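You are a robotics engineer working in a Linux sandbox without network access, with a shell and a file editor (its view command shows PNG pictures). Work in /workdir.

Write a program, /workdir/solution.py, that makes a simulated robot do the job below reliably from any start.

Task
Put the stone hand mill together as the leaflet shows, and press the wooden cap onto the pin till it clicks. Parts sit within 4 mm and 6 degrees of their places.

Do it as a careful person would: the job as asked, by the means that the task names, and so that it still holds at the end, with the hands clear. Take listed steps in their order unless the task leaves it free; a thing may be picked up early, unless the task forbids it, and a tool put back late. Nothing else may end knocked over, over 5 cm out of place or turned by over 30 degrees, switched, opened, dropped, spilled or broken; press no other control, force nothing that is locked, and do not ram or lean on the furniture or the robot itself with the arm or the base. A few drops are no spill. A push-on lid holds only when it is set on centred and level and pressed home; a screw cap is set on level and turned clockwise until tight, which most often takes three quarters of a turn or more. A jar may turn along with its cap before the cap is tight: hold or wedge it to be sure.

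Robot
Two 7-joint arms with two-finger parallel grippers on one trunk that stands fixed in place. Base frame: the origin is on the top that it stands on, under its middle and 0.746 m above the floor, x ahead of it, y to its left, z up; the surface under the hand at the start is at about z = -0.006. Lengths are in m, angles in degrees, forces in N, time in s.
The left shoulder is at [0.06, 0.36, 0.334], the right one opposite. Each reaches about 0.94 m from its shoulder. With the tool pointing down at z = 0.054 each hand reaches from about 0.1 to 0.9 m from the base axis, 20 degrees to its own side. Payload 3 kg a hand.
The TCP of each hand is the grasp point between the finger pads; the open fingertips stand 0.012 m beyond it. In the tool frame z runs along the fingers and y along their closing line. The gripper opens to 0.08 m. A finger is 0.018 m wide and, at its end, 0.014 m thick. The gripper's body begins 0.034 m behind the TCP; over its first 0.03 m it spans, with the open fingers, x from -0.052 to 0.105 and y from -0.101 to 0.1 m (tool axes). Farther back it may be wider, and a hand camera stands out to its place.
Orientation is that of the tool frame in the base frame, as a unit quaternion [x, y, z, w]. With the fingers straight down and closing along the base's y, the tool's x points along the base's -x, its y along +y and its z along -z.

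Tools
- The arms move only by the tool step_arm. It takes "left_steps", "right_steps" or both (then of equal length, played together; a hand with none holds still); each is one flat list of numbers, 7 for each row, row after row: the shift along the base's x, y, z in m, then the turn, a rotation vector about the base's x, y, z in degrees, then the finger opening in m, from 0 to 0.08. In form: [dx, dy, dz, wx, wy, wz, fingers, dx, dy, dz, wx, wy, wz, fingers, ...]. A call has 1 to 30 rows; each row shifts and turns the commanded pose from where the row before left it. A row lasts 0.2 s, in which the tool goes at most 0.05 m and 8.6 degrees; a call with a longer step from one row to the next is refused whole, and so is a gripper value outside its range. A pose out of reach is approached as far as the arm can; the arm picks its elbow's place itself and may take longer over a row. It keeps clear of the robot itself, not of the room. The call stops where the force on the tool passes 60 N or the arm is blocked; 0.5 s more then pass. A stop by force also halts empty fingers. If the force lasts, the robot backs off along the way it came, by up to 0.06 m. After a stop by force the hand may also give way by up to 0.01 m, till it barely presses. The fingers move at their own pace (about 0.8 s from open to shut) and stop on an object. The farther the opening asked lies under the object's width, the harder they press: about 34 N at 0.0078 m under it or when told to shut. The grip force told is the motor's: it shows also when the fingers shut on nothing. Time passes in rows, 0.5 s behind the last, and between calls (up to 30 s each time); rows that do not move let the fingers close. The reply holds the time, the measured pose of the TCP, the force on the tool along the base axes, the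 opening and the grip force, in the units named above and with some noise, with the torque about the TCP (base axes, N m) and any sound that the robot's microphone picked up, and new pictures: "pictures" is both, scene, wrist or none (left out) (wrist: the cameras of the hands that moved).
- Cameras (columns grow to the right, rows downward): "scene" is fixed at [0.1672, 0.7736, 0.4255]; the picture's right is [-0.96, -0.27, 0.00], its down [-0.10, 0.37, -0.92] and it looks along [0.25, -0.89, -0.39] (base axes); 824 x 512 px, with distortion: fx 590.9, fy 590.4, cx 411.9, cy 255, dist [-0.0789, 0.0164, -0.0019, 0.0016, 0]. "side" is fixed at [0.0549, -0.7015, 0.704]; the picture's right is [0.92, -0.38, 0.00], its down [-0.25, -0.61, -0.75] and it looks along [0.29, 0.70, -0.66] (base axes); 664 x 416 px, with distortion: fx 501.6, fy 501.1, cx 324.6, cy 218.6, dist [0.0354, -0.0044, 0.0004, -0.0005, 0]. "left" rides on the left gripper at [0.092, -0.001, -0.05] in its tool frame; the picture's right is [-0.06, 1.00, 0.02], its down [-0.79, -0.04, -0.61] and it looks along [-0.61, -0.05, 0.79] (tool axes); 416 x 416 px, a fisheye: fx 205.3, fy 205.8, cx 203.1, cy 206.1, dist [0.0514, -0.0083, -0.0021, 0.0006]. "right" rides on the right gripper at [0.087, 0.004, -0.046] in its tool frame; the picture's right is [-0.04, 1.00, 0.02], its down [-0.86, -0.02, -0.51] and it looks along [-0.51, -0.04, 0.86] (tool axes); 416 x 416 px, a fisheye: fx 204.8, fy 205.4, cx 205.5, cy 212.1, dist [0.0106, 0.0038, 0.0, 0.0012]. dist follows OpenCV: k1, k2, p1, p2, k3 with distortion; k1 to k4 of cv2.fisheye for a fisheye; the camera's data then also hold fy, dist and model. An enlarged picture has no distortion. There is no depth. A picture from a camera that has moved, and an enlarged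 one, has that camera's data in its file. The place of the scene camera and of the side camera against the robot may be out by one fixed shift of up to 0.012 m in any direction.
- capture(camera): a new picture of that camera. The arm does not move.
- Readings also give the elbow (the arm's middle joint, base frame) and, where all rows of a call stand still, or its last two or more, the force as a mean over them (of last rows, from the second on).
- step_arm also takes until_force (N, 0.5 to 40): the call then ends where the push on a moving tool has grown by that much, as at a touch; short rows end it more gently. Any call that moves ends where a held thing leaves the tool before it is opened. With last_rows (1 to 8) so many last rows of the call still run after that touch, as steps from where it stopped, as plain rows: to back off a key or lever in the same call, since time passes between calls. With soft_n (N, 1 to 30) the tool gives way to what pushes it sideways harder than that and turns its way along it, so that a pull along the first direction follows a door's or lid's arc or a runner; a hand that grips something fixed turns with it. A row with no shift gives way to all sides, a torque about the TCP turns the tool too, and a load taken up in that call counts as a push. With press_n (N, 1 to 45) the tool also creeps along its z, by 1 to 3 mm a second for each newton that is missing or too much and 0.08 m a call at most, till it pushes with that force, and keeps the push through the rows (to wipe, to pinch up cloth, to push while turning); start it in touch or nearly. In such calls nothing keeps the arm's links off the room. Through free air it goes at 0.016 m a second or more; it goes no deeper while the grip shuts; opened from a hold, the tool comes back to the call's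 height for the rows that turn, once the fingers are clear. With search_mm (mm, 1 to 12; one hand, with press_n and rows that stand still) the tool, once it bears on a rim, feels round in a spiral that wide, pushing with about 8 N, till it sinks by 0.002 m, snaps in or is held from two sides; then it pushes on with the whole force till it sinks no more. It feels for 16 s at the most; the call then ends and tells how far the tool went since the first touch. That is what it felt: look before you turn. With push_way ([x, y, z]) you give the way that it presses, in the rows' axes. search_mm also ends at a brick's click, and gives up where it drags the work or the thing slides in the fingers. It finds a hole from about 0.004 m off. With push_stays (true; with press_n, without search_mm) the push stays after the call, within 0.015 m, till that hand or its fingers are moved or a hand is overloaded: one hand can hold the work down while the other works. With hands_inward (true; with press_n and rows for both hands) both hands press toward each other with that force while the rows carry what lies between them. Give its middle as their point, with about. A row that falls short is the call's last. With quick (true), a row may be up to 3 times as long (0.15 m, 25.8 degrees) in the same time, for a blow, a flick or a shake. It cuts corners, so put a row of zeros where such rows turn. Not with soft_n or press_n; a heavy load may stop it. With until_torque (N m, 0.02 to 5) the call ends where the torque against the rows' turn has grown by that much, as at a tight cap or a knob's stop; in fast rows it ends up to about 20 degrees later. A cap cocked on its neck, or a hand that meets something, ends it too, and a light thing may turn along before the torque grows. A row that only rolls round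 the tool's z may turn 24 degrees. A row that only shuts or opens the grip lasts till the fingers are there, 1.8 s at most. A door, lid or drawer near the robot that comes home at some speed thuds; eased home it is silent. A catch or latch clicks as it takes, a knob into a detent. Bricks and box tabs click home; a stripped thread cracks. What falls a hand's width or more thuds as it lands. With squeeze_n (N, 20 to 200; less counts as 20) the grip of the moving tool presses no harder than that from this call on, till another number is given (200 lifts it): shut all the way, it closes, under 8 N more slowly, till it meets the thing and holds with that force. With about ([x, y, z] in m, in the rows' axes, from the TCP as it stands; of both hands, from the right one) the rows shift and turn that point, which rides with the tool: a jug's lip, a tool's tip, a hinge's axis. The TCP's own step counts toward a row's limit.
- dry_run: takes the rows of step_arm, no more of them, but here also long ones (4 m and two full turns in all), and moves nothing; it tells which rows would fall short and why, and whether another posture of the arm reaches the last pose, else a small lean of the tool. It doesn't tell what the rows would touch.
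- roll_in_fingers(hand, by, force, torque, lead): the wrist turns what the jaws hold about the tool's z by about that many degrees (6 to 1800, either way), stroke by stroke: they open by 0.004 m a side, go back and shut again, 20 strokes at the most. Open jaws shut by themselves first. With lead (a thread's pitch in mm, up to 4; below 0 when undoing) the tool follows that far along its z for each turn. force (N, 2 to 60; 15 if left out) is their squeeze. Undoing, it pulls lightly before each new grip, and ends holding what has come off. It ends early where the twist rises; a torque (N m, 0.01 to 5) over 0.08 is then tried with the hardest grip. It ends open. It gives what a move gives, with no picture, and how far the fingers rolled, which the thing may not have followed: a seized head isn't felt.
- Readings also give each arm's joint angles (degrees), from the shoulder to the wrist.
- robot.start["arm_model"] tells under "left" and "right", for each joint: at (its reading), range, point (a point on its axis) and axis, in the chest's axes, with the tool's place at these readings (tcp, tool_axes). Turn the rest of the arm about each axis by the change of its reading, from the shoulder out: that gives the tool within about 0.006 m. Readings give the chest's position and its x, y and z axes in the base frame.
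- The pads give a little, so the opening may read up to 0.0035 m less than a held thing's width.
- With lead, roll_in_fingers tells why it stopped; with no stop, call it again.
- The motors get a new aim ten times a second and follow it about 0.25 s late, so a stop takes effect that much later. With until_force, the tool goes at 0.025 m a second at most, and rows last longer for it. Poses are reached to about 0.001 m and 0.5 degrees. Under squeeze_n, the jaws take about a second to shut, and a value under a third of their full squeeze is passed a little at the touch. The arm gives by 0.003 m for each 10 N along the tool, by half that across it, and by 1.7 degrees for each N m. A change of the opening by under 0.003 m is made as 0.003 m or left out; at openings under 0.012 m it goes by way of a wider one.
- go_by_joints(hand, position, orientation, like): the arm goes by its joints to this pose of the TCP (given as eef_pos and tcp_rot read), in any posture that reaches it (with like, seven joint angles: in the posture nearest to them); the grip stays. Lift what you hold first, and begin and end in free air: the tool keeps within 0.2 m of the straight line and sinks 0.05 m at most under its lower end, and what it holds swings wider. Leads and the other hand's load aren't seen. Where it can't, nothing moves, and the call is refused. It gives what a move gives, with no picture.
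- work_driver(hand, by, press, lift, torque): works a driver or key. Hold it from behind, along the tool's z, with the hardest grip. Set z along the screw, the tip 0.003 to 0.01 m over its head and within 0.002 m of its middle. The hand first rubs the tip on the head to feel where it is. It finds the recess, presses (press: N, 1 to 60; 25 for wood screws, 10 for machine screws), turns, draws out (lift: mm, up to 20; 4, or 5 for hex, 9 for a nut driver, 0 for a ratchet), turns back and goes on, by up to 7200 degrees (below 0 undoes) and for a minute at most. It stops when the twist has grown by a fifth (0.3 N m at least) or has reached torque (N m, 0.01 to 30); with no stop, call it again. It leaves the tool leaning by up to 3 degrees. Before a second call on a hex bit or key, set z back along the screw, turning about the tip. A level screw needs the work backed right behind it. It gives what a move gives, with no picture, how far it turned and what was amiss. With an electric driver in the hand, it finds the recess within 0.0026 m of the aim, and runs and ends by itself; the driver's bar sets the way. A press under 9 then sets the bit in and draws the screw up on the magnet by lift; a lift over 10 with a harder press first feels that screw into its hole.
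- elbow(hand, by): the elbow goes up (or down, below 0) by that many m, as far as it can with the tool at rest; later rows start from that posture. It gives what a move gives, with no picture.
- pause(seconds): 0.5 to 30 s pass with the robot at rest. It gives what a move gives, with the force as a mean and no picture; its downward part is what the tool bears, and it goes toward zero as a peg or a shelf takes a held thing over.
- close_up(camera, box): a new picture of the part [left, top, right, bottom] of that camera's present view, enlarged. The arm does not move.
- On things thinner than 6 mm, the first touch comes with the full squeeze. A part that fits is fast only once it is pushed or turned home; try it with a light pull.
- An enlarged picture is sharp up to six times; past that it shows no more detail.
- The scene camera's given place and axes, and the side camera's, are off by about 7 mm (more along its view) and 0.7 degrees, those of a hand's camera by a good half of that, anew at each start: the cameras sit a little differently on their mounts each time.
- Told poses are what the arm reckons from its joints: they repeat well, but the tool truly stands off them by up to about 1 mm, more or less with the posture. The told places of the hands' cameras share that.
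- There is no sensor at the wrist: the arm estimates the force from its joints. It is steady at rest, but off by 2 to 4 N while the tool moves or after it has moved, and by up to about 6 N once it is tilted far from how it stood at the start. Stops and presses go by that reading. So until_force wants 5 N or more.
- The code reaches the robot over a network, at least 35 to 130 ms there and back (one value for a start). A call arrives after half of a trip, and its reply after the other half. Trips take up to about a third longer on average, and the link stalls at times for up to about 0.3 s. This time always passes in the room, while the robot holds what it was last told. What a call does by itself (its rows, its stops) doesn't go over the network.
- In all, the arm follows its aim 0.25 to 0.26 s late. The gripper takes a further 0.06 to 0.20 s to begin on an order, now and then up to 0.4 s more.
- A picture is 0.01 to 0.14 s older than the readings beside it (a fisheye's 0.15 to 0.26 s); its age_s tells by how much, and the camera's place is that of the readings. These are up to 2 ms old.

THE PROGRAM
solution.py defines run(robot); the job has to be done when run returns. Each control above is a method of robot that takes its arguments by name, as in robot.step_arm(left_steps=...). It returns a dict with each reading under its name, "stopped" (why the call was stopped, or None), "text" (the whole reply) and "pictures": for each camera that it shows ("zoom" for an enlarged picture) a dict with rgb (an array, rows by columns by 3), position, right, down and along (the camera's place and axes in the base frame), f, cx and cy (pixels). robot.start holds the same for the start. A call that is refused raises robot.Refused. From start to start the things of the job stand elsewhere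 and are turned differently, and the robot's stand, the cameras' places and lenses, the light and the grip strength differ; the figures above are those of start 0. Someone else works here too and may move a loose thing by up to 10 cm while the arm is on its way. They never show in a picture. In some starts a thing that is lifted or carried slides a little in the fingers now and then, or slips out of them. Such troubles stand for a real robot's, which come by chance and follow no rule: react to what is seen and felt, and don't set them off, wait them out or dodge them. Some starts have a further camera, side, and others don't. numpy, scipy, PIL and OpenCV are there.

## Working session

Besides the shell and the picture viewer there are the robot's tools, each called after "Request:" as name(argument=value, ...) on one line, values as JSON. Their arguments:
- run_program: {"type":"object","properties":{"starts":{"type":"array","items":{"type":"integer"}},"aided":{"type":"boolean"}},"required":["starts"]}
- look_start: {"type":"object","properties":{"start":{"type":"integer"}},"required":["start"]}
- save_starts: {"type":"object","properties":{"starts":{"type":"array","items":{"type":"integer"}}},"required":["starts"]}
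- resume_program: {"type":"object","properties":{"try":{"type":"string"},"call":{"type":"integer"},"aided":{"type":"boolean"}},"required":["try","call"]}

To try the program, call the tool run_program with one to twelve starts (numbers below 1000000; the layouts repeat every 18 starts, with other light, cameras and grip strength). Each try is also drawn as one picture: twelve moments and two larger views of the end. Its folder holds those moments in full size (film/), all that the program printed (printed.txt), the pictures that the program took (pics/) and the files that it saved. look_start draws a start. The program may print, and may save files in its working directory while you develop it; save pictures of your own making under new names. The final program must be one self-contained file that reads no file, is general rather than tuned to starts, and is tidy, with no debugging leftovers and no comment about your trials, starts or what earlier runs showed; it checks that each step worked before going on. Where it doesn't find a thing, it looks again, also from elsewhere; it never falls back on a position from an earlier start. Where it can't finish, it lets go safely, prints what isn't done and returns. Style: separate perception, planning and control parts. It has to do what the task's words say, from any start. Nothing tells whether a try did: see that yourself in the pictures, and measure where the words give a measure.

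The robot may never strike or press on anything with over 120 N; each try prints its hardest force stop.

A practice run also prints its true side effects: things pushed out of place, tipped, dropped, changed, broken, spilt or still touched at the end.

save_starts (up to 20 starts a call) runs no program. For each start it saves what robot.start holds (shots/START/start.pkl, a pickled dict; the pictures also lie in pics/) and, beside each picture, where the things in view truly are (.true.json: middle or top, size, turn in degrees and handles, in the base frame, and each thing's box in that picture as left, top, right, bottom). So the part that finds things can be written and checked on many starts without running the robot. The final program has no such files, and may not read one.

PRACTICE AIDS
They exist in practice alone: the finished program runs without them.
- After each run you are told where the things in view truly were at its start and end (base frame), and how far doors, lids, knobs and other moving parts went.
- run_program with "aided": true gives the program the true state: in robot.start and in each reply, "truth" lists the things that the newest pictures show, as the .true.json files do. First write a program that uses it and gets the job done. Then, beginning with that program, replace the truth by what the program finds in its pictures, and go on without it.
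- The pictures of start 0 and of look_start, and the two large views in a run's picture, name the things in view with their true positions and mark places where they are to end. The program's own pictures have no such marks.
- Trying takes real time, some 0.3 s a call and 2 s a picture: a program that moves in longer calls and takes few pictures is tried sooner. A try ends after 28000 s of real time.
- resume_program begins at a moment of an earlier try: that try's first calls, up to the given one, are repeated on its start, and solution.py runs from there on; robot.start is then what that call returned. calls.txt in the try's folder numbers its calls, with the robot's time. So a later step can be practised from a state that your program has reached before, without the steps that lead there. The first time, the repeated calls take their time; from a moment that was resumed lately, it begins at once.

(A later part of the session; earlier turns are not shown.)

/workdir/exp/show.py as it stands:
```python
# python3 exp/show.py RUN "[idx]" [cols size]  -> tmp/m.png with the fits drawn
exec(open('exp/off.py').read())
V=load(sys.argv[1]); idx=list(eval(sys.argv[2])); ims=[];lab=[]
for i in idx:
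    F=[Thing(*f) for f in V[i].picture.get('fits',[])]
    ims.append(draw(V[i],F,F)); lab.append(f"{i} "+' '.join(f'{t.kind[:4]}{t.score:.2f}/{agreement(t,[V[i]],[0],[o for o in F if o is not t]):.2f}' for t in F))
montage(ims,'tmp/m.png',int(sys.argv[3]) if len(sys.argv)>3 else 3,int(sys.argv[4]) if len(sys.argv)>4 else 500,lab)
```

```bash
cd /workdir && awk '/> advance bridge/{f=1} f{print} /not to be found/{exit}' runs/034_start81/trace.txt | grep -v " ask " | cut -c1-250; echo; awk '/> advance bridge/{f=1} f{print} /no longer/{exit}' runs/034_start78/trace.txt | grep -v "refine\|^.* [rl] J .*gap 80\|^.* [rl]  ask .*gap 80" | cut -c1-200
```

```text
[465s c301 p76] > advance bridge
[465s c301 p76]   choose Plan(left cost 4.6 grip 0.7 lean 11>11 stage -> bridge([460.  331.4   2.5] y-6 t0.0 q0.66)) 4.1s
[465s c301 p76] > grasp left bridge([ 251.4 -366.4    3.8] y14 t0.5 q0.66)
[486s c310 p77]   track bridge([ 252.  -364.8    3.8] y15 t0.5 q0.06) 0.1s
[486s c310 p77] !! the bridge is no longer where it was
[490s c311 p77] > locate bridge
[506s c324 p80]   identify bridge([ 255.9 -362.7   24.6] y8 t60.1 q0.15) 4.3s
[506s c324 p80] > look_over right
[506s c324 p80] > survey right
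[532s c345 p86]   candidates board([ 315.  -234.8   -1.6] y87 t0.0 q0.63) 3.9s
[532s c345 p86]   find_board rack([ 314.5 -235.    -1.6] y-94 t0.0 q0.45) 4.7s
[532s c345 p86] > search bridge
[532s c345 p86]   candidates bridge([ 198.  -432.8    2.5] y16 t0.0 q0.58) bridge([231.   -9.8  46.6] y100 t10.0 q0.44) bridge([ 315.  -126.8    2.5] y0 t0.0 q0.43) bridge([345.  -81.8  58.5] y16 t0.0 q0.42) 11.2s
[564s c356 p88]   identify bridge([ 198.  -432.8    2.5] y16 t0.0 q0.00) 0.0s
[576s c366 p91]   identify bridge([227.1 -14.3  33.7] y104 t24.1 q0.25) 6.2s
[592s c375 p94]   identify bridge([ 316.  -125.7    4.5] y-5 t78.2 q0.44) 5.5s
[608s c385 p97]   identify bridge([351.2 -82.   66.5] y29 t83.6 q0.30) 6.1s
[608s c385 p97] > look_over left
[608s c385 p97] > survey left
[637s c407 p103]   candidates board([276.  275.2  -1.6] y69 t0.0 q0.44) 3.8s
[637s c407 p103]   candidates board([282.  260.2  -2.2] y69 t0.0 q0.70) 1.6s
[637s c407 p103]   find_board board([282.  260.2  -2.2] y69 t0.0 q0.70) 6.2s
[637s c407 p103] > search bridge
[637s c407 p103]   candidates bridge([ 198.  -414.8   10. ] y-150 t10.0 q0.53) bridge([ 207.  -396.8   20.8] y-150 t10.0 q0.52) bridge([237.   29.2  48. ] y0 t90.0 q0.48) bridge([ 114.  -267.8   10. ] y180 t10.0 q0.48) 13.8s
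[668s c416 p105]   identify bridge([ 196.  -430.6    0.2] y-155 t101.3 q0.29) 2.7s
[678s c423 p107]   identify bridge([ 206.6 -404.4   -3.9] y-163 t110.4 q0.41) 3.4s
[694s c434 p110]   identify bridge([234.5  25.6  45.6] y-123 t89.4 q0.23) 5.6s
[710s c443 p113]   identify bridge([ 114.6 -277.6  -13.3] y-179 t34.2 q0.33) 4.2s
[710s c443 p113] !! the bridge is not to be found

[410s c267 p66] > advance bridge
[410s c267 p66]   choose Plan(right cost 25.0 grip 16.6 lean 33>33 stage -> bridge([160.   -5.5   1.1] y-103 t0.0 q0.86)) 14.1s
[410s c267 p66] > grasp right bridge([ 248.6 -388.8    0.4] y97 t0.9 q0.86)
[431s c268 p66]     r  ask [0. 0. 0.] err [ 0.4 -0.  -0.3] z 146.4 F [ 0.2 -1.5 -0.3] gap 54.7  
[433s c269 p66]     r J 1.8s dq 1 [  7  -7   6 159   5  44  41] ask [  27.9 -258.1  -12.6] err [ 0.  -0.5 -0.3] z 133.7 F [2.  0.7 0.4] gap 54.7  
[434s c270 p66]     r J 1.7s dq 0 [-27 -16   4 169  11  59   7] ask [-117.8 -139.1   -1. ] err [0.5 0.5 0.1] z 132.9 F [0.9 2.4 0. ] gap 54.7  
[436s c271 p66]     r  ask [ -0.2  -0.2 -97.1] err [ 0.3  0.2 -0.1] z 35.7 F [1.  2.  0.1] gap 54.7  
[436s c273 p67]   track bridge([ 248.7 -388.9    0.5] y97 t0.9 q0.80) 0.1s
[438s c274 p67]     r  ask [ 0.1 -0.2  0.2] err [ 0.2  0.2 -0.3] z 35.6 F [1.1 2.  0.1] gap 54.7  
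[442s c275 p67]     r {'until_force': 8} ask [ -0.1  -0.1 -24.7] err [-0.1 -0.2  1.3] z 12.4 F [ 0.6  2.2 -1.1] gap 54.7  
[442s c277 p68]   track bridge([ 248.7 -388.6    0.7] y97 t0.9 q0.78) 0.1s
[445s c278 p68]     r  ask [0. 0. 0.] err [-0.1 -0.   0.8] z 12.3 F [-0.3  2.8  0.8] gap 17.3  
[445s c278 p68] > lift right
[446s c279 p68]     r  ask [0. 0. 8.] err [0.7 0.1 0.3] z 20.1 F [-0.7  1.2 -1.3] gap 17.3  
[448s c280 p68]     r  ask [ 0.  0. 22.] err [-0.2  0.1 -0.3] z 41.6 F [ 0.9  2.6 -1. ] gap 17.3  
[448s c280 p68] > sees_load right
[448s c282 p69]   find_held bridge([ 221.5 -392.2   31. ] y143 t3.5 q0.88) 0.7s
[448s c282 p69] > set_down right bridge([160.   -5.5   1.1] y-103 t0.0 q0.86)
[451s c283 p69]     r  ask [-0.5  0.2 96.4] err [-0.4 -0.1  0. ] z 138.2 F [-0.6  1.8 -1.3] gap 17.3  
[454s c284 p69]     r J 2.5s dq 1 [  8  -7   2 156   6  63   6] ask [ 72.9 122.    9.2] err [ 0.3 -0.6 -0.5] z 146.9 F [ 0.   0.3 -0.9] gap 17.3  
[456s c285 p69]     r J 1.7s dq 1 [ 42   3   0 144   2  65   5] ask [-18.4 177.4  -0.3] err [-0.5 -0.3 -0.3] z 146.7 F [0.7 1.1 0.4] gap 17.3  
[457s c286 p69]     r J 1.8s dq 1 [ 78  13  -3 131  -2  67   3] ask [-141.1  160.6   -8.8] err [-0.8 -0.3  0.1] z 138.1 F [ 0.3 -0.7 -2.4] gap 17.3  
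[459s c287 p69]     r  ask [  0.3   0.1 -90. ] err [-0.1 -0.9  0.3] z 48.3 F [ 0.6 -0.3 -1. ] gap 17.3  
[459s c287 p69] > sees_load right
[459s c289 p70]   find_held bridge([159.5  -5.6  35.4] y-105 t4.2 q0.78) 0.1s
[462s c290 p70]     r  ask [  0.1  -0.4 -22. ] err [-0.1 -0.1  0.1] z 26.2 F [-0.9  0.6 -0.6] gap 17.3  
[462s c290 p70] > lower right
[464s c291 p70]     r {'until_force': 6} ask [  0.   0. -12.] err [0.  0.5 0.2] z 14.3 F [-0.7 -0.1 -1.6] gap 17.3  
[464s c291 p70] > release right
[465s c292 p70]     r  ask [0. 0. 0.] err [-0.2 -0.4 -0.1] z 14.1 F [ 0.2 -0.4 -2. ] gap 27.2  
[466s c293 p70]     r  ask [ 0.  0. 12.] err [ 0.1 -0.2  0.5] z 26.7 F [-1.5  0.4 -2.5] gap 27.2  
[468s c294 p70]     r  ask [ 0.  0. 20.] err [-0.3 -0.2 -0.3] z 46.0 F [-2.2 -0.4 -2.4] gap 27.2  
[468s c294 p70] > locate bridge
[469s c295 p70]     r  ask [0. 0. 0.] err [-0.1 -0.  -0.3] z 45.9 F [-2.1 -0.3 -2.3] gap 79.9  
[471s c296 p70]     r  ask [ 0.2 -0.2 87.3] err [ 0.  -0.   0.4] z 133.8 F [-0.4 -1.3 -1.7] gap 79.9  
[474s c297 p70]     r J 2.6s dq 1 [ 69 -12  -3 164  -1  28 -81] ask [ 29.1 -67.2  22.5] err [ 0.3 -0.3 -0.1] z 156.0 F [ 0.3  1.4 -0.4] gap 79.9  
[478s c301 p71]     r J 2.7s dq 2 [ 71 -19   4 170   2  29  -2] ask [-52.8 -20.8   0. ] err [ 0.3 -0.7  0.4] z 156.5 F [2.5 1.5 0.3] gap 79.9  
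[478s c303 p72]   identify bridge([159.8  -7.6   2.1] y-103 t179.8 q0.94) 2.6s
[478s c303 p72] > advance bridge
[478s c303 p72]   choose Plan(right cost 8.4 grip 7.1 lean 0>0 final -> bridge([350.4 -25.7  71.9] y-120 t179.7 q0.94)) 2.9s
[478s c303 p72] > grasp right bridge([159.8  -7.6   2.1] y-103 t179.8 q0.94)
[487s c304 p72]     r  ask [0. 0. 0.] err [ 0.2 -0.5  0.2] z 156.4 F [2.5 1.3 0.3] gap 38.9  
[488s c305 p72]     r J 1.3s dq 5 [ 66  -2   8 158   0  24  20] ask [ 18.6  68.9 -26.4] err [ 0.3 -0.3 -0.7] z 129.2 F [ 0.9 -0.7 -1.3] gap 38.9  
[490s c306 p72]     r  ask [ -0.1   0.1 -95.2] err [-0.1 -0.2  0.4] z 34.9 F [2.4 0.4 0.3] gap 38.9  
[490s c308 p73]   track bridge([159.4  -7.5   2. ] y-104 t179.8 q0.81) 0.1s
[492s c309 p73]     r  ask [-0.4  0.2 -0.3] err [-0.5 -0.2  0.9] z 35.2 F [ 2.2  0.8 -0.7] gap 38.9  
[495s c310 p73]     r {'until_force': 8} ask [  0.2   0.1 -21.6] err [-0.3 -0.6  1. ] z 14.0 F [ 2.4 -1.3 -1.2] gap 38.9  
[495s c312 p74]   track bridge([159.   -7.2   1.8] y-104 t179.8 q0.78) 0.1s
[498s c313 p74]     r  ask [0. 0. 0.] err [-0.2 -0.4  0.6] z 14.0 F [ 2.3 -1.4 -1.3] gap 17.6  
[498s c313 p74] > lift right
[499s c314 p74]     r  ask [0. 0. 8.] err [-0.   0.2  0.4] z 22.0 F [ 1.3  1.9 -0.8] gap 17.6  
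[500s c315 p74]     r  ask [ 0.  0. 22.] err [ 0.2 -0.6 -0.8] z 42.9 F [ 1.3  0.2 -1.8] gap 17.6  
[500s c315 p74] > sees_load right
[500s c317 p75]   find_held bridge([150.   -3.9  30.6] y-126 t179.4 q0.94) 0.2s
[500s c317 p75] > insert right bridge([350.4 -25.7  68.6] y-120 t179.7 q0.94)
[504s c318 p75]     r  ask [ 0.1 -0.1 95.5] err [-0.4  0.1  0.1] z 139.0 F [ 2.5  0.4 -1.8] gap 17.6  
[504s c319 p75] !! the bridge slipped out of the fingers
[505s c319 p75]     r J 1.2s dq 18 [ 63   0   3 152   0  28   9] ask [181.3  -2.5  -0.1] err [-114.4   11.7    1.3] z 140.1 F [-0.9  0.4  0.3] gap 0.0  heard: thud stopped (right hand): the held thing
[505s c319 p75] > locate bridge
[505s c319 p75] > look_over left
[505s c319 p75] > survey left
[508s c320 p75]     r J 2.5s dq 0 [ 31 -14   2 130   0  63   4] ask [ 225.5 -132.3  213.4] err [-0.5  0.7 -0.5] z 353.0 F [ 1.2  0.5 -0.6] gap 0.0  
[509s c321 p75]     r J 1.6s dq 0 [ -3 -28   2 109   1  98  -1] ask [ -17.8 -255.4  230.8] err [-0.2  0.4 -0.1] z 584.0 F [ 1.7  0.3 -0.2] gap 0.0  
[511s c322 p75]     l J 204.3s dq 2 [ 22  -5   6 111   0  84   1] ask [  59.8 -230.6 -171.4] err [-0.2 -1.8 -1.1] z 411.4 F [ 0.1 -0.1  0. ] gap 79.9  
[512s c323 p75]     l J 1.5s dq 2 [ 50  18   7 112  -2  70   3] ask [-141.7 -210.4 -209.7] err [-0.1 -1.1 -0.5] z 201.2 F [1.4 1.1 1.5] gap 79.9  
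[516s c327 p76]     l J 1.3s dq 1 [41 30  6 93 -2 77  3] ask [123.4   7.6   0.2] err [ 0.2 -0.1  0.1] z 201.8 F [0.5 0.6 1.8] gap 79.9  
[519s c331 p77]     l J 1.4s dq 1 [ 27  15   4 116   0  68   3] ask [ 16.9 164.5  -0. ] err [-0.2 -0.2  0. ] z 201.7 F [0.9 1.3 1.6] gap 79.9  
[522s c334 p78]     l J 1.4s dq 8 [ 32   1  10 135   0  64   2] ask [-120.3   -9.7   -0. ] err [-0.7 -0.8 -0.1] z 201.6 F [1.  0.5 2.8] gap 79.9  
[525s c338 p79]     l J 1.3s dq 1 [ 18  -9  -2 148   1  62   2] ask [ 24.6 180.7   0. ] err [ 0.1 -0.1 -0.3] z 201.4 F [0.8 1.3 1. ] gap 79.9  
[529s c342 p80]     l J 2.2s dq 0 [  7   7   5 128   0  65   2] ask [112.4   5.5   0.1] err [-0.7  0.   0.6] z 202.3 F [ 1.5 -0.3 -0.3] gap 79.9  
[529s c345 p81]   candidates board([276.  169.9  -2.5] y9 t0.0 q0.41) 4.3s
[529s c345 p81]   candidates board([282.  179.   -2.1] y9 t0.0 q0.64) 1.8s
[529s c345 p81]   find_board board([282.  179.   -2.1] y9 t0.0 q0.64) 6.8s
[529s c345 p81] > search bridge
[529s c345 p81]   candidates bridge([201.   -1.1   1.1] y24 t0.0 q0.51) bridge([351.  -28.   77.5] y56 t0.0 q0.45) bridge([429.  -22.1  40.5] y0 t90.0 q0.44) bridge([288.   20.   40.5] y0 t90.0 q0.44)
[553s c346 p81]     l J 21.8s dq 14 [ 22   2  18 142   0  46  39] ask [-122.3 -190.   -35.2] err [0.8 0.5 0.5] z 167.2 F [ 0.4 -0.3  1.4] gap 79.9  
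[555s c347 p81]     l J 2.0s dq 5 [ 62  -3   7 156   0  27  76] ask [-190.8  -90.9  -24.8] err [0.1 0.1 0.4] z 142.4 F [-0.1  0.7  1.1] gap 79.9  
[560s c351 p82]     l J 2.6s dq 8 [ 66  -5   5 159   2  26   1] ask [-15.5  11.1  -0.1] err [ 0.3  0.8 -0.3] z 141.7 F [1.4 0.4 1. ] gap 79.9  
[564s c354 p83]     l J 2.8s dq 1 [ 75  -7  -6 161  -2  26 -74] ask [ 6.6 17.6  0.1] err [ 0.7  0.2 -0.2] z 141.8 F [0.3 1.  1.3] gap 79.9  
[564s c356 p84]   identify bridge([200.4  -0.2   2.1] y21 t89.4 q0.77) 4.2s
[564s c356 p84] > review
[571s c357 p84]     l J 6.4s dq 1 [ 54   4   1 142   0  34 -73] ask [139.  -40.2  23.9] err [-0.8 -0.4  0.4] z 166.2 F [1.8 0.1 1.3] gap 79.9  
[575s c360 p85]     l J 2.6s dq 1 [ 49   7   5 138  -1  36   2] ask [ 16.4 -16.4  -0.1] err [-0.7  0.2 -0. ] z 165.8 F [0.4 0.7 1.1] gap 79.9  
[578s c363 p86]     l J 2.5s dq 4 [ 52   7   0 137   0  36  74] ask [20.4 11.2  0. ] err [ 0.2  0.1 -0.2] z 165.6 F [0.8 0.2 0.4] gap 79.9  
[578s c365 p87] > advance bridge
[578s c365 p87]   choose Plan(right cost 0.4 grip 0.3 lean 0>0 stage -> bridge([310.  147.8  12. ] y61 t90.0 q0.77)) 11.0s
[578s c365 p87] > grasp right bridge([200.4  -0.2   2.1] y21 t89.4 q0.77)
[597s c366 p87]     r  ask [0. 0. 0.] err [-0.1 -0.2 -0.7] z 583.4 F [-0.1  2.   0. ] gap 29.0  
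[599s c367 p87]     l J 19.7s dq 3 [ 27 -10  -2 123   0  67  37] ask [140.4 177.3 213.8] err [-0.2 -0.3 -0.8] z 378.8 F [-0.2  0.9  0.2] gap 79.9  
[601s c368 p87]     l J 1.7s dq 0 [ -2 -28   2 109   1  99  -1] ask [-68.6 214.8 204.8] err [-0.4 -0.3 -0.3] z 583.8 F [ 1.7 -0.1  0.2] gap 79.9  
[603s c369 p87]     r J 5.8s dq 1 [ 31 -15   3 134   1  62  23] ask [   1.2  257.3 -242.1] err [-0.5  0.3 -0.5] z 341.3 F [ 1.6 -0.6  0.3] gap 29.0  
[604s c370 p87]     r J 1.7s dq 6 [ 61  -3   8 159   1  24  47] ask [-240.5  102.4 -211.7] err [-0.2 -0.1 -0.1] z 129.8 F [ 0.9 -0.4 -0.9] gap 29.0  
[606s c371 p87]     r  ask [  0.1   0.  -94.2] err [ 0.1 -0.2  0.2] z 35.8 F [ 1.1 -0.5  0.5] gap 29.0  
[606s c373 p88]   track bridge([199.5   1.1   2.2] y21 t89.4 q0.84) 0.1s
[608s c374 p88]     r  ask [-1.   1.4  0. ] err [ 0.1  0.1 -0.2] z 35.5 F [ 1.   1.3 -0.7] gap 29.0  
[612s c375 p88]     r {'until_force': 8} ask [ -0.   -0.  -24.4] err [0.  0.1 0.2] z 11.4 F [ 0.4  2.  -0.2] gap 29.0  
[612s c377 p89]   track bridge([199.2   0.8   2.3] y21 t89.4 q0.86) 0.1s
[615s c378 p89]     r  ask [0. 0. 0.] err [ 0.1 -0.   0.2] z 11.5 F [0.6 0.6 1. ] gap 16.4  
[615s c378 p89] > lift right
[616s c379 p89]     r  ask [0. 0. 8.] err [ 0.3 -0.1  0.6] z 19.9 F [ 0.3 -0.5 -1. ] gap 16.4  
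[618s c380 p89]     r  ask [ 0.  0. 22.] err [ 0.2 -0.5  0.1] z 41.6 F [ 1.7  1.7 -1.7] gap 16.4  
[618s c380 p89] > sees_load right
[618s c383 p90]   find_held bridge([199.5   0.4  32.5] y21 t90.2 q0.92) 0.1s
[618s c383 p90] > set_down right bridge([310.  147.8  12. ] y61 t90.0 q0.77)
[622s c384 p90]     r  ask [ 0.4 -0.3 94.6] err [-0.5 -0.3  0.2] z 136.3 F [ 1.6 -0.7  0.3] gap 16.4  
[623s c385 p90]     r J 1.7s dq 2 [ 61  20   3 124  -1  36   3] ask [110.1 147.7  -0.3] err [0.2 0.2 0.4] z 136.3 F [1.  0.1 0.9] gap 16.4  
[625s c386 p90]     r  ask [ -0.1  -0.1 -80.1] err [ 0.6  0.1 -0.3] z 55.6 F [1.3 0.5 1.4] gap 16.4  
[625s c386 p90] > sees_load right
[625s c389 p91]   find_held bridge([310.3 147.6  45. ] y61 t90.2 q0.97) 0.1s
[628s c390 p91]     r  ask [ -0.1   0.4 -20.9] err [-0.2 -0.2 -0. ] z 34.8 F [ 1.5 -0.1  1.5] gap 16.4  
[628s c390 p91] > lower right
[631s c391 p91]     r {'until_force': 6} ask [  0.1   0.1 -12. ] err [-0.2  0.5  0.8] z 23.6 F [ 1.3 -1.   1.2] gap 16.2  
[631s c391 p91] > release right
[632s c392 p91]     r  ask [0. 0. 0.] err [-0.2  0.1 -0.4] z 22.7 F [ 2.2 -0.2  0.2] gap 26.3  
[633s c393 p91]     r  ask [ 0.  0. 12.] err [-0.2  0.2 -0.5] z 34.5 F [ 0.9  1.1 -1.4] gap 26.3  
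[634s c394 p91]     r  ask [ 0.  0. 20.] err [ 0.2 -0.4  0.2] z 55.0 F [ 1.2  0.8 -1.8] gap 26.3  
[634s c394 p91] > locate bridge
[636s c395 p91]     r  ask [0. 0. 0.] err [ 0.  -0.2  0. ] z 54.9 F [ 1.2  0.6 -1.9] gap 79.9  
[638s c396 p91]     r  ask [-0.7 -0.2 75.3] err [ 0.1 -0.2  0.2] z 130.4 F [0.4 0.  0.3] gap 79.9  
[640s c397 p91]     r J 2.5s dq 1 [ 72  20  -6 125   4  36  75] ask [-21.8   4.7   2. ] err [ 0.4 -0.5 -0.1] z 132.1 F [ 1.4  1.3 -1.1] gap 79.9  
[644s c400 p92]     r J 2.6s dq 3 [ 64  17   0 129   0  34   0] ask [ 11.7 -24.9   0. ] err [ 0.5 -0.5 -0. ] z 132.2 F [1.3 0.3 0.3] gap 79.9  
[648s c403 p93]     r J 2.6s dq 3 [ 58  20   4 125  -2  35 -76] ask [27.1  5.2  0. ] err [-0.1  0.3 -0.5] z 131.7 F [0.5 0.5 0. ] gap 79.9  
[648s c405 p94]   identify bridge([309.8 148.6  12.2] y61 t90.1 q0.91) 5.8s
[648s c405 p94] > advance bridge
[648s c405 p94]   choose Plan(right cost 15.3 grip 1.0 lean 44>46 stage -> bridge([310.  147.8  41.2] y13 t90.0 q0.91)) 6.5s
[648s c405 p94] > grasp right bridge([309.8 148.6  12.2] y61 t90.1 q0.91)
[662s c406 p94]     r  ask [0. 0. 0.] err [-0.1  0.2 -0.2] z 131.8 F [0.2 0.4 0.1] gap 28.8  
[664s c407 p94]     r  ask [-0.2  0.1 22.9] err [0.5 0.1 0.2] z 155.1 F [ 0.9  0.9 -1.4] gap 28.8  
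[666s c408 p94]     r J 1.7s dq 2 [ 58  32   5  98  -2  72 -36] ask [  3.6  28.2 -10.1] err [ 0.3  0.3 -0.1] z 144.8 F [ 0.8 -1.2 -1.4] gap 28.8  
[668s c409 p94]     r J 1.7s dq 1 [ 60  47   4  72  -1 104   3] ask [-12.4   1.6  12.9] err [-0.2 -0.2  0.2] z 158.0 F [ 0.3  0.1 -1.7] gap 28.8  
[670s c410 p94]     r  ask [   0.1    0.1 -109.5] err [-0.  -0.1  0. ] z 48.4 F [-0.8 -0.9  2.1] gap 28.8  
[670s c412 p95]   track bridge([310.5 148.5  12.2] y61 t90.1 q0.82) 0.1s
[671s c413 p95]     r  ask [ 0.7 -0.1  0. ] err [-0.8 -0.   0.1] z 48.5 F [-0.6 -0.9  2. ] gap 28.8  
[676s c414 p95]     r {'until_force': 8} ask [  0.3   0.  -27.4] err [-0.6  0.5  0.4] z 21.4 F [-0.9 -0.6 -2.5] gap 28.8  
[676s c416 p96]   track bridge([310.4 148.4  12.3] y61 t90.1 q0.91) 0.1s
[678s c417 p96]     r  ask [0. 0. 0.] err [-0.3  0.2  0.3] z 21.5 F [-1.  -0.9 -2.3] gap 16.6  
[678s c417 p96] > lift right
[680s c418 p96]     r  ask [0. 0. 8.] err [-0.2  0.1  0.3] z 29.6 F [-0.9  0.6 -0.9] gap 16.6  
[681s c419 p96]     r  ask [ 0.  0. 22.] err [-0.1 -0.1  0.1] z 51.5 F [-0.5  0.3 -2.1] gap 16.6  
[681s c419 p96] > sees_load right
[681s c421 p97]   find_held bridge([309.8 148.1  42.4] y61 t89.6 q0.95) 0.1s
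[681s c421 p97] > set_down right bridge([310.  147.8  41.2] y13 t90.0 q0.91)
[684s c422 p97]     r  ask [  0.2  -0.3 109.7] err [-0.  -0.  -0.8] z 160.4 F [ 0.9 -1.6 -2.4] gap 16.6  
[687s c423 p97]     r J 2.5s dq 2 [ 57  39   2  85  16  96 -70] ask [-10.1  -8.3  14.1] err [0.3 0.1 0.4] z 175.4 F [-1.3  2.3 -2.1] gap 16.6  
[689s c424 p97]     r J 2.5s dq 0 [  56   30   -6   98   36   87 -145] ask [10.5 -6.9 23.6] err [-0.1  0.   0.2] z 198.9 F [-0.3  0.6 -1. ] gap 16.6  
[689s c425 p97] !! the bridge slipped out of the fingers
[691s c425 p97]     r  ask [   0.    -0.  -105.1] err [ 0.4  0.2 15.4] z 109.1 F [ 0.2  0.  -0.9] gap 0.0  heard: thud stopped in row 6 (right hand): the held thing left the tool
[692s c426 p97]     r  ask [ 0.   0.  59.9] err [-0.5 -0.3  0.5] z 169.5 F [-0.8  0.6 -1.3] gap 0.0  
[692s c426 p97] > locate bridge
[692s c426 p97] > look_over left
[692s c426 p97] > survey left
[695s c427 p97]     r J 2.5s dq 3 [ 29   2  -4 104  18  91 -74] ask [ 174.7 -230.4  235.5] err [-0.1 -0.9  0.6] z 405.3 F [-0.9  1.7 -0.7] gap 0.0  
[697s c428 p97]     r J 2.5s dq 1 [ -2 -28   1 109   1  99   0] ask [ -53.8 -277.4  179.2] err [-0.1 -0.4  0.6] z 584.7 F [ 2.1  1.1 -1.8] gap 0.0  
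[699s c429 p97]     l J 97.8s dq 3 [ 22  -5   6 110   0  84   1] ask [  59.6 -230.7 -171.7] err [ 0.1 -0.9 -0.3] z 412.0 F [0.4 1.5 1. ] gap 79.9  
[700s c430 p97]     l J 1.5s dq 2 [ 50  18   7 112  -1  70   3] ask [-141.  -211.5 -210.5] err [-0.8 -1.5 -0.5] z 201.2 F [1.3 0.3 3.9] gap 79.9  
[704s c434 p98]     l J 1.5s dq 1 [42 30  5 93 -2 77  3] ask [123.6   7.7   0.2] err [ 0.3 -0.8 -0.2] z 201.5 F [0.3 0.6 2.3] gap 79.9  
[708s c438 p99]     l J 1.5s dq 1 [ 27  15   4 117   0  68   2] ask [ 16.8 164.7   0.1] err [ 0.1  0.5 -0.4] z 201.3 F [0.6 0.2 0.2] gap 79.9  
[711s c442 p100]     l J 1.6s dq 8 [ 32   1  10 136   1  63   2] ask [-120.4   -9.9    0.1] err [-0.6 -0.6 -0.1] z 201.6 F [0.  0.9 2.6] gap 79.9  
[714s c446 p101]     l J 1.2s dq 1 [ 18 -10  -2 148   1  61   2] ask [ 24.6 180.6   0. ] err [ 0.  -0.4 -0.4] z 201.3 F [0.1 1.5 0.4] gap 79.9  
[718s c450 p102]     l J 1.4s dq 0 [  7   8   5 127   0  66   2] ask [112.4   5.6   0.1] err [ 0.8 -0.  -0.4] z 201.3 F [-0.3  1.8 -0.4] gap 79.9  
[718s c453 p103]   candidates board([246.  353.   -2.5] y9 t0.0 q0.40) 4.7s
[718s c453 p103]   candidates board([246.  349.9  -2.5] y6 t0.0 q0.40) 1.6s
[718s c453 p103]   find_board . 6.9s
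[718s c453 p103] > search bridge
[718s c453 p103]   candidates bridge([369.  148.9  10.4] y16 t0.0 q0.45) bridge([351.  -25.   77.5] y64 t0.0 q0.45) bridge([426.  -37.1  10.4] y80 t0.0 q0.44) bridge([288.   16.9  40.5] y0 t90.0 q0.44
[744s c454 p103]     l J 24.0s dq 1 [ 31  -6   4 158   1  28  75] ask [-137.2 -127.7  -50.2] err [-0.1 -0.8 -0.4] z 151.0 F [1.3 0.5 0.7] gap 79.9  
[748s c457 p104]     l J 2.5s dq 1 [ 38  -9  -1 161   0  28   3] ask [-19.    0.7   0.1] err [-0.3 -0.7 -0.6] z 150.8 F [2.5 0.6 1. ] gap 79.9  
[752s c460 p105]     l J 2.7s dq 2 [ 40 -11  -6 163  -3  28 -73] ask [-4.4 18.8  0.2] err [ 0.  -0.9 -0.3] z 151.1 F [ 1.2 -0.5  0.7] gap 79.9  
[752s c462 p106]   identify bridge([368.8 149.5  11.5] y16 t89.6 q0.83) 5.4s
[752s c462 p106] > review
[760s c463 p106]     l J 7.0s dq 5 [ 50   4   5 142  -1  34 -72] ask [ -22.  -183.8   14.4] err [-0.1 -0.7  0.3] z 165.9 F [ 1.  -0.7  0.6] gap 79.9  
[765s c467 p107]     l J 3.4s dq 4 [ 53   7   2 137   0  36   2] ask [ 16.1 -16.3  -0.1] err [ 0.  -0.5 -0.4] z 165.2 F [0.2 0.2 0.9] gap 79.9  
[770s c471 p108]     l J 2.5s dq 2 [ 50   7   2 137   0  36  74] ask [20.1 11.4  0.1] err [-0.  -0.3 -0.3] z 165.3 F [0.  0.4 1. ] gap 79.9  
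[770s c473 p109] > advance bridge
[770s c473 p109]   choose Plan(left cost 14.9 grip 3.3 lean 33>57 stage -> bridge([310.  147.8  41.2] y-7 t90.0 q0.83)) 6.5s
[770s c473 p109] > grasp left bridge([368.8 149.5  11.5] y16 t89.6 q0.83)
[783s c474 p109]     l  ask [0. 0. 0.] err [-0.  -0.2 -0.2] z 165.3 F [0.  0.4 1. ] gap 28.6  
[785s c475 p109]     l J 2.1s dq 3 [ 33   9 -11 139  25  61  21] ask [ 33.3 193.6 -32.6] err [-0.3  0.4 -0.2] z 132.6 F [ 0.4  0.8 -1.2] gap 28.6  
[787s c476 p109]     l  ask [  0.1  -0.1 -85. ] err [-0.3  0.   0.1] z 47.9 F [-0.9 -0.4 -0.9] gap 28.6  
[787s c479 p110]   track bridge([368.8 150.1  11.5] y16 t89.6 q0.73) 0.1s
[790s c480 p110]     l  ask [ 0.2  0.2 -0.1] err [-0.1  0.1  0.2] z 47.9 F [-1.1 -0.2 -1.3] gap 28.6  
[795s c481 p110]     l {'until_force': 8} ask [  0.   -0.  -28.8] err [0.2 0.5 0.4] z 19.4 F [ 0.2 -0.1 -0.4] gap 28.6  
[795s c483 p111]   track bridge([369.1 149.9  11.4] y16 t89.6 q0.73) 0.1s
[797s c484 p111]     l  ask [0. 0. 0.] err [0.2 0.2 0.4] z 19.5 F [ 0.2  0.1 -0.2] gap 16.0  
[797s c484 p111] > lift left
[799s c485 p111]     l  ask [0. 0. 8.] err [-0.1 -0.1  0.5] z 27.8 F [ 0.  -0.8 -0.9] gap 16.0  
[800s c486 p111]     l  ask [ 0.  0. 22.] err [-0.6  0.3  0.1] z 49.5 F [ 0.1  1.5 -1.7] gap 16.0  
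[800s c486 p111] > sees_load left
[800s c488 p112]   find_held bridge([368.3 150.5  41. ] y16 t89.4 q0.94) 0.1s
[800s c488 p112] > set_down left bridge([310.  147.8  41.2] y-7 t90.0 q0.83)
[803s c489 p112]     l  ask [ -1.    0.1 111. ] err [-0.3  0.2 -0.1] z 160.4 F [-1.7  0.4 -1.2] gap 16.0  
[806s c490 p112]     l J 2.3s dq 1 [ 32   7  -6 135  18  76 -42] ask [-32.4 -12.6  13.1] err [-0.3  0.2 -0.4] z 173.2 F [ 0.   0.9 -0.9] gap 16.0  
[808s c491 p112]     l J 2.3s dq 2 [  31    9   -1  131   14   88 -107] ask [-28.1  -4.1  18.6] err [-0.4  0.6 -0.1] z 191.9 F [ 0.3 -0.3 -0.2] gap 16.0  
[810s c492 p112]     l J 2.2s dq 4 [  29   10    5  128    9   99 -172] ask [-22.5   1.3  24. ] err [-0.   0.1  0.4] z 216.4 F [1.2 0.6 1. ] gap 16.0  
[812s c493 p112]     l  ask [   0.    -0.  -105.2] err [-0.3  0.2 -0.1] z 110.9 F [0.7 0.  1.2] gap 16.0  
[812s c493 p112] > sees_load left
[812s c495 p113]   find_held bridge([309.5 148.   75.9] y-169 t89.9 q0.91) 0.1s
[814s c496 p113]     l  ask [  0.2  -0.1 -22.7] err [-0.   0.3 -0.4] z 87.9 F [ 1.2 -0.8  1.3] gap 16.0  
[814s c496 p113] > lower left
[817s c497 p113]     l {'until_force': 6} ask [  0.   -0.1 -11.9] err [ 0.2 -0.1 -0.3] z 76.0 F [1.2 0.5 1.3] gap 16.0  
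[817s c497 p113] > release left
[818s c498 p113]     l  ask [0. 0. 0.] err [ 0.1 -0.2 -0.3] z 75.9 F [1.2 0.6 1.4] gap 25.9  
[819s c499 p113]     l  ask [ 0.  0. 12.] err [0.2 0.2 0. ] z 88.1 F [1.3 0.1 0.6] gap 25.9  
[820s c500 p113]     l  ask [ 0.  0. 20.] err [0.  0.3 0. ] z 108.1 F [-1.1  0.5  0.6] gap 25.9  
[820s c500 p113] > locate bridge
[822s c501 p113]     l  ask [0. 0. 0.] err [ 0.1  0.2 -0.1] z 108.0 F [-1.2  0.5  0.7] gap 79.9  
[824s c502 p113]     l  ask [-0.1  0.  81.8] err [ 0.3  0.4 -0.1] z 189.8 F [ 0.2 -0.1  0.2] gap 79.9  
[826s c503 p113]     l J 1.9s dq 2 [  33    0    5  145    4   67 -123] ask [ -5.3  -2.7 -32.7] err [-0.   0.1  0.2] z 157.3 F [0.5 0.9 2.3] gap 79.9  
[828s c504 p113]     l J 1.9s dq 1 [ 41 -12   2 162   1  38 -73] ask [ -8.7 -10.9  -5.7] err [-0.1  0.2 -0.2] z 151.3 F [1.8 0.9 1. ] gap 79.9  
[831s c507 p114]     l J 2.6s dq 1 [ 45 -14  -3 166  -1  28   3] ask [ 7.6 -2.7 -0.2] err [ 0.4  0.8 -0.4] z 150.8 F [-0.5  1.5  0.6] gap 79.9  
[835s c510 p115]     l J 2.4s dq 3 [ 31 -14   9 166   5  28  70] ask [17.  15.1  0.1] err [-0.   0.2  0.3] z 151.5 F [ 0.3 -0.2  0.8] gap 79.9  
[835s c512 p116]   identify bridge([310.4 148.1  40.7] y38 t90.1 q0.92) 5.1s
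[835s c512 p116] > advance bridge
[835s c512 p116]   choose Plan(right cost 14.8 grip 1.0 lean 44>46 stage -> bridge([ 160.  -184.4    1.1] y66 t0.0 q0.92)) 14.2s
[835s c512 p116] > grasp right bridge([310.4 148.1  40.7] y38 t90.1 q0.92)
[856s c513 p116]     r  ask [0. 0. 0.] err [0.  0.4 0.2] z 584.5 F [ 0.7  1.6 -0.5] gap 30.1  
[858s c514 p116]     l J 22.5s dq 1 [ 13 -21   6 138   3  63  34] ask [137.3  66.1 200.4] err [-0.2  0.5  0.7] z 352.4 F [ 0.7 -0.5  0.5] gap 79.9  
[860s c515 p116]     l J 1.7s dq 0 [ -3 -28   2 109   1  98  -1] ask [-26.1 148.3 232.1] err [0.3 0.5 0.4] z 584.5 F [1.3 1.5 1.5] gap 79.9  
[862s c516 p116]     r J 5.7s dq 5 [ 15  -4   6  98   0 100 -61] ask [ 72.  174.6 -99. ] err [ 0.3  0.7 -0.6] z 484.8 F [ 0.4  0.4 -1.2] gap 30.1  
[864s c517 p116]     r J 2.2s dq 3 [  40   21    4   86   -2  102 -120] ask [ -41.6  200.1 -144.2] err [-0.3  0.3  0.2] z 341.1 F [-0.3  0.2  0.3] gap 30.1  
[866s c518 p116]     r J 2.1s dq 3 [  61   45    4   75   -3  104 -180] ask [-156.4  140.9 -175.6] err [-0.3  0.6  0. ] z 165.4 F [ 0.9 -2.  -1.2] gap 30.1  
[868s c519 p116]     r  ask [  0.1  -0.2 -59.5] err [-0.3 -0.   0.3] z 106.2 F [-0.9 -0.9 -0.1] gap 30.1  
[868s c521 p117]   track bridge([309.3 148.7  41. ] y38 t90.1 q0.87) 0.2s
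[870s c522 p117]     r  ask [-1.   0.6  0.2] err [-0.  -0.  -0.1] z 106.2 F [-0.1  1.  -0.8] gap 30.1  
[877s c523 p117]     r {'until_force': 8} ask [  0.    0.  -46.7] err [ 0.3 -0.1 -1.7] z 57.8 F [-1.1 -0.5 -0.9] gap 30.1  
[878s c524 p117]     r {'until_force': 8} ask [-0.1  0.  -1. ] err [ 0.2 -0.1 -1.6] z 56.4 F [-0.4  0.  -1. ] gap 30.1  
[878s c526 p118]   track bridge([309.5 149.3  41.1] y37 t90.1 q0.94) 0.1s
[880s c527 p118]     r  ask [0. 0. 0.] err [ 0.1  0.  -0.8] z 56.6 F [-0.3 -0.1 -1. ] gap 18.5  
[880s c527 p118] > lift right
[882s c528 p118]     r  ask [0. 0. 8.] err [ 0.3 -0.2 -0. ] z 65.1 F [-0.6  1.9 -2.7] gap 18.5  
[883s c529 p118]     r  ask [ 0.  0. 22.] err [-0.2 -0.2  0.1] z 87.2 F [-1.   0.4 -1.3] gap 18.5  
[883s c529 p118] > sees_load right
[883s c531 p119]   find_held bridge([309.1 148.3  71.7] y12 t90.0 q0.95) 0.2s
[883s c531 p119] > set_down right bridge([ 160.  -184.4    1.1] y66 t0.0 q0.92)
[886s c532 p119]     r  ask [-0.3 -0.6 84.4] err [ 0.  -0.  -0.2] z 171.3 F [ 0.6  0.6 -2.6] gap 18.5  
[889s c533 p119]     r J 2.9s dq 2 [ 60  21   4 117  -4  88 -90] ask [ -58.4 -136.2   -6.4] err [-0.2 -0.3  0.4] z 165.4 F [ 0.1 -1.2 -1.7] gap 18.5  
[892s c534 p119]     r J 2.9s dq 4 [ 60  -3   2 158  -2  71  -2] ask [ -88.  -189.8  -30.3] err [ 0.4 -0.1  0.1] z 135.0 F [-1.4 -0.2 -0.4] gap 18.5  
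[894s c535 p119]     r  ask [ -0.1   0.  -90. ] err [ 0.2 -0.2 -0.1] z 44.8 F [-2.   0.3 -1.1] gap 18.5  
[894s c535 p119] > sees_load right
[894s c537 p120]   find_held bridge([ 159.7 -184.5   36.9] y66 t0.5 q0.90) 0.1s
[896s c538 p120]     r  ask [  0.2  -0.1 -23.6] err [-0.5 -0.3 -0. ] z 21.2 F [0.4 1.1 0. ] gap 18.5  
[896s c538 p120] > lower right
[898s c539 p120]     r {'until_force': 6} ask [  0.2   0.1 -12. ] err [-0.2  0.7  0.6] z 9.8 F [-0.4 -0.6  1.8] gap 18.5  
[898s c539 p120] > release right
[899s c540 p120]     r  ask [0. 0. 0.] err [-0.2  0.  -0. ] z 9.4 F [-0.2 -1.5 -1.8] gap 28.4  
[901s c541 p120]     r  ask [ 0.  0. 12.] err [-0.4 -0.4 -0.5] z 20.9 F [ 0.8 -1.8 -1.8] gap 28.4  
[902s c542 p120]     r  ask [ 0.  0. 20.] err [-0.  -0.3 -0.3] z 40.9 F [-2.3  0.7 -1.9] gap 28.4  
[902s c542 p120] > locate bridge
[903s c543 p120]     r  ask [0. 0. 0.] err [-0.  -0.2 -0.3] z 40.8 F [-2.3  0.7 -1.8] gap 79.9  
[905s c544 p120]     r  ask [-0.2  0.2 91.8] err [ 0.4 -0.3  0. ] z 132.8 F [-1.2  1.1 -1.8] gap 79.9  
[908s c545 p120]     r J 2.7s dq 0 [ 45 -20   3 161  -5  63 -85] ask [87.8  5.3 56.5] err [-0.2  0.4 -0.1] z 189.2 F [ 1.  -0.5 -0.4] gap 79.9  
[912s c548 p121]     r J 2.8s dq 2 [ 57 -26   4 171   2  59  -1] ask [-84.1  -1.  -27.4] err [-0.6 -0.1  0.4] z 162.2 F [ 0.6  0.8 -1.8] gap 79.9  
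[916s c551 p122]     r J 2.8s dq 3 [ 68 -20   5 161   7  63  82] ask [-42.3  72.1  27.5] err [-0.2  0.4  0.3] z 189.7 F [-0.6 -0.8 -1.5] gap 79.9  
[916s c553 p123]   identify bridge([ 160.2 -183.8    1.3] y66 t0.6 q0.91) 4.5s
[916s c553 p123] > advance bridge
[916s c553 p123]   choose Plan(left cost 2.2 grip 0.6 lean 0>0 final -> bridge([351.1 -26.4  71.5] y61 t0.2 q0.91)) 0.4s
[916s c553 p123] > grasp left bridge([ 160.2 -183.8    1.3] y66 t0.6 q0.91)
[923s c554 p123]     l  ask [0. 0. 0.] err [ 0.5  0.1 -0. ] z 584.2 F [0.4 1.  1.5] gap 30.2  
[925s c555 p123]     r J 8.5s dq 1 [ 34 -24   3 135   4  81  40] ask [231.1 -33.  185.6] err [ 0.1 -0.3  0.3] z 375.4 F [ 0.1  1.5 -1.5] gap 79.9  
[927s c556 p123]     r J 1.8s dq 0 [ -2 -28   1 109   1  99  -1] ask [  81.8 -233.2  208.9] err [ 0.  -0.4 -0.2] z 583.9 F [ 2.4 -1.  -0.3] gap 79.9  
[929s c557 p123]     l J 5.8s dq 2 [ 34  -4   5 118   0  67 -17] ask [  30.5 -334.2 -213. ] err [ 0.2 -0.2  0.1] z 371.3 F [-0.4  0.1  0.2] gap 30.2  
[931s c558 p123]     l J 1.9s dq 1 [ 77  19   2 127  -1  34 -34] ask [-310.7 -208.7 -241.3] err [-0.5 -0.1  0. ] z 129.9 F [0.4 0.4 1.9] gap 30.2  
[933s c559 p123]     l  ask [  0.2   0.  -96.2] err [-0.1 -0.1  0.4] z 34.1 F [-0.1  0.5  0.5] gap 30.2  
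[933s c561 p124]   track bridge([ 160.4 -187.3    1.3] y68 t0.6 q0.08) 0.1s
[933s c561 p124] !! the bridge is no longer where it was
```

```bash
cd /workdir && python3 exp/show.py 034_start81 "[85,86,87,88,104,105,106,107]" 4 330; grep "c34[6-9] \|c35[0-6] " runs/034_start81/trace.txt | cut -c1-170; grep -B7 "stopped on its way" runs/034_start82/trace.txt | cut -c1-330
```

```text
[552s c346 p86]     r J 19.4s dq 0 [-17 -26   1 165   6  64  83] ask [-158.9  -52.4   -3.9] err [ 0.3 -0.1 -0.1] z 190.5 F [-0.3  1.2 -1.5] gap 80.0  
[556s c349 p87]     l  ask [0. 0. 0.] err [ 0.8  0.3 -0.2] z 584.3 F [0.6 0.9 0.4] gap 79.6  
[558s c350 p87]     r J 4.3s dq 0 [-10 -27   1 137   3  81  41] ask [119.6  12.  185.3] err [ 0.4 -0.2 -0.1] z 375.8 F [-0.8 -0.4 -0.2] gap 80.0  
[560s c351 p87]     r J 1.8s dq 1 [ -1 -28   1 109   0  99   0] ask [ 17.8  43.1 208.5] err [ 0.5 -0.3  0.9] z 585.2 F [-1.  -0.5 -1.9] gap 80.0  
[562s c352 p87]     l J 5.7s dq 4 [ 28   0  10 115   0  48 -41] ask [ 106.1 -368.2 -192. ] err [-0.1 -0.3 -0.3] z 392.2 F [0.  0.9 1.8] gap 79.6  
[564s c353 p87]     l J 1.9s dq 4 [ 66  28   9 121  -5  -3 -78] ask [-312.9 -290.9 -215.8] err [-0.5  0.  -0.1] z 176.4 F [-0.5  0.7  0.3] gap 79.6  
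[564s c356 p88]   identify bridge([ 198.  -432.8    2.5] y16 t0.0 q0.00) 0.0s
[704s c472 p118]   refine stone([313.1 -87.1  65. ] y-60 t0.1 q0.71) 2.7s
[704s c472 p118] > advance handle
[704s c472 p118]   choose Plan(left cost 13.5 grip 5.5 lean 33>29 stage -> handle([310. 136.  20.] y-178 t90.0 q0.61)) 6.8s
[704s c472 p118] > grasp left handle([ 177.1 -259.7    7.2] y-165 t85.9 q0.61)
[720s c473 p118]     l  ask [0. 0. 0.] err [ 0.3  0.5 -0.4] z 175.5 F [-0.2 -1.  -0.4] gap 49.0  
[722s c474 p118]     l J 1.9s dq 2 [ 77  31  -4 107  45  54  56] ask [-141.6 -168.1  -39.7] err [-0.3  0.2 -0.3] z 135.8 F [ 0.5  0.2 -0.3] gap 49.0  
[724s c475 p118]     l  ask [  0.1  -0.1 -86.4] err [0.4 0.  9.4] z 59.0 F [-1.1  0.4  0.6] gap 49.0  
[724s c475 p118] !! the left arm was stopped on its way
```

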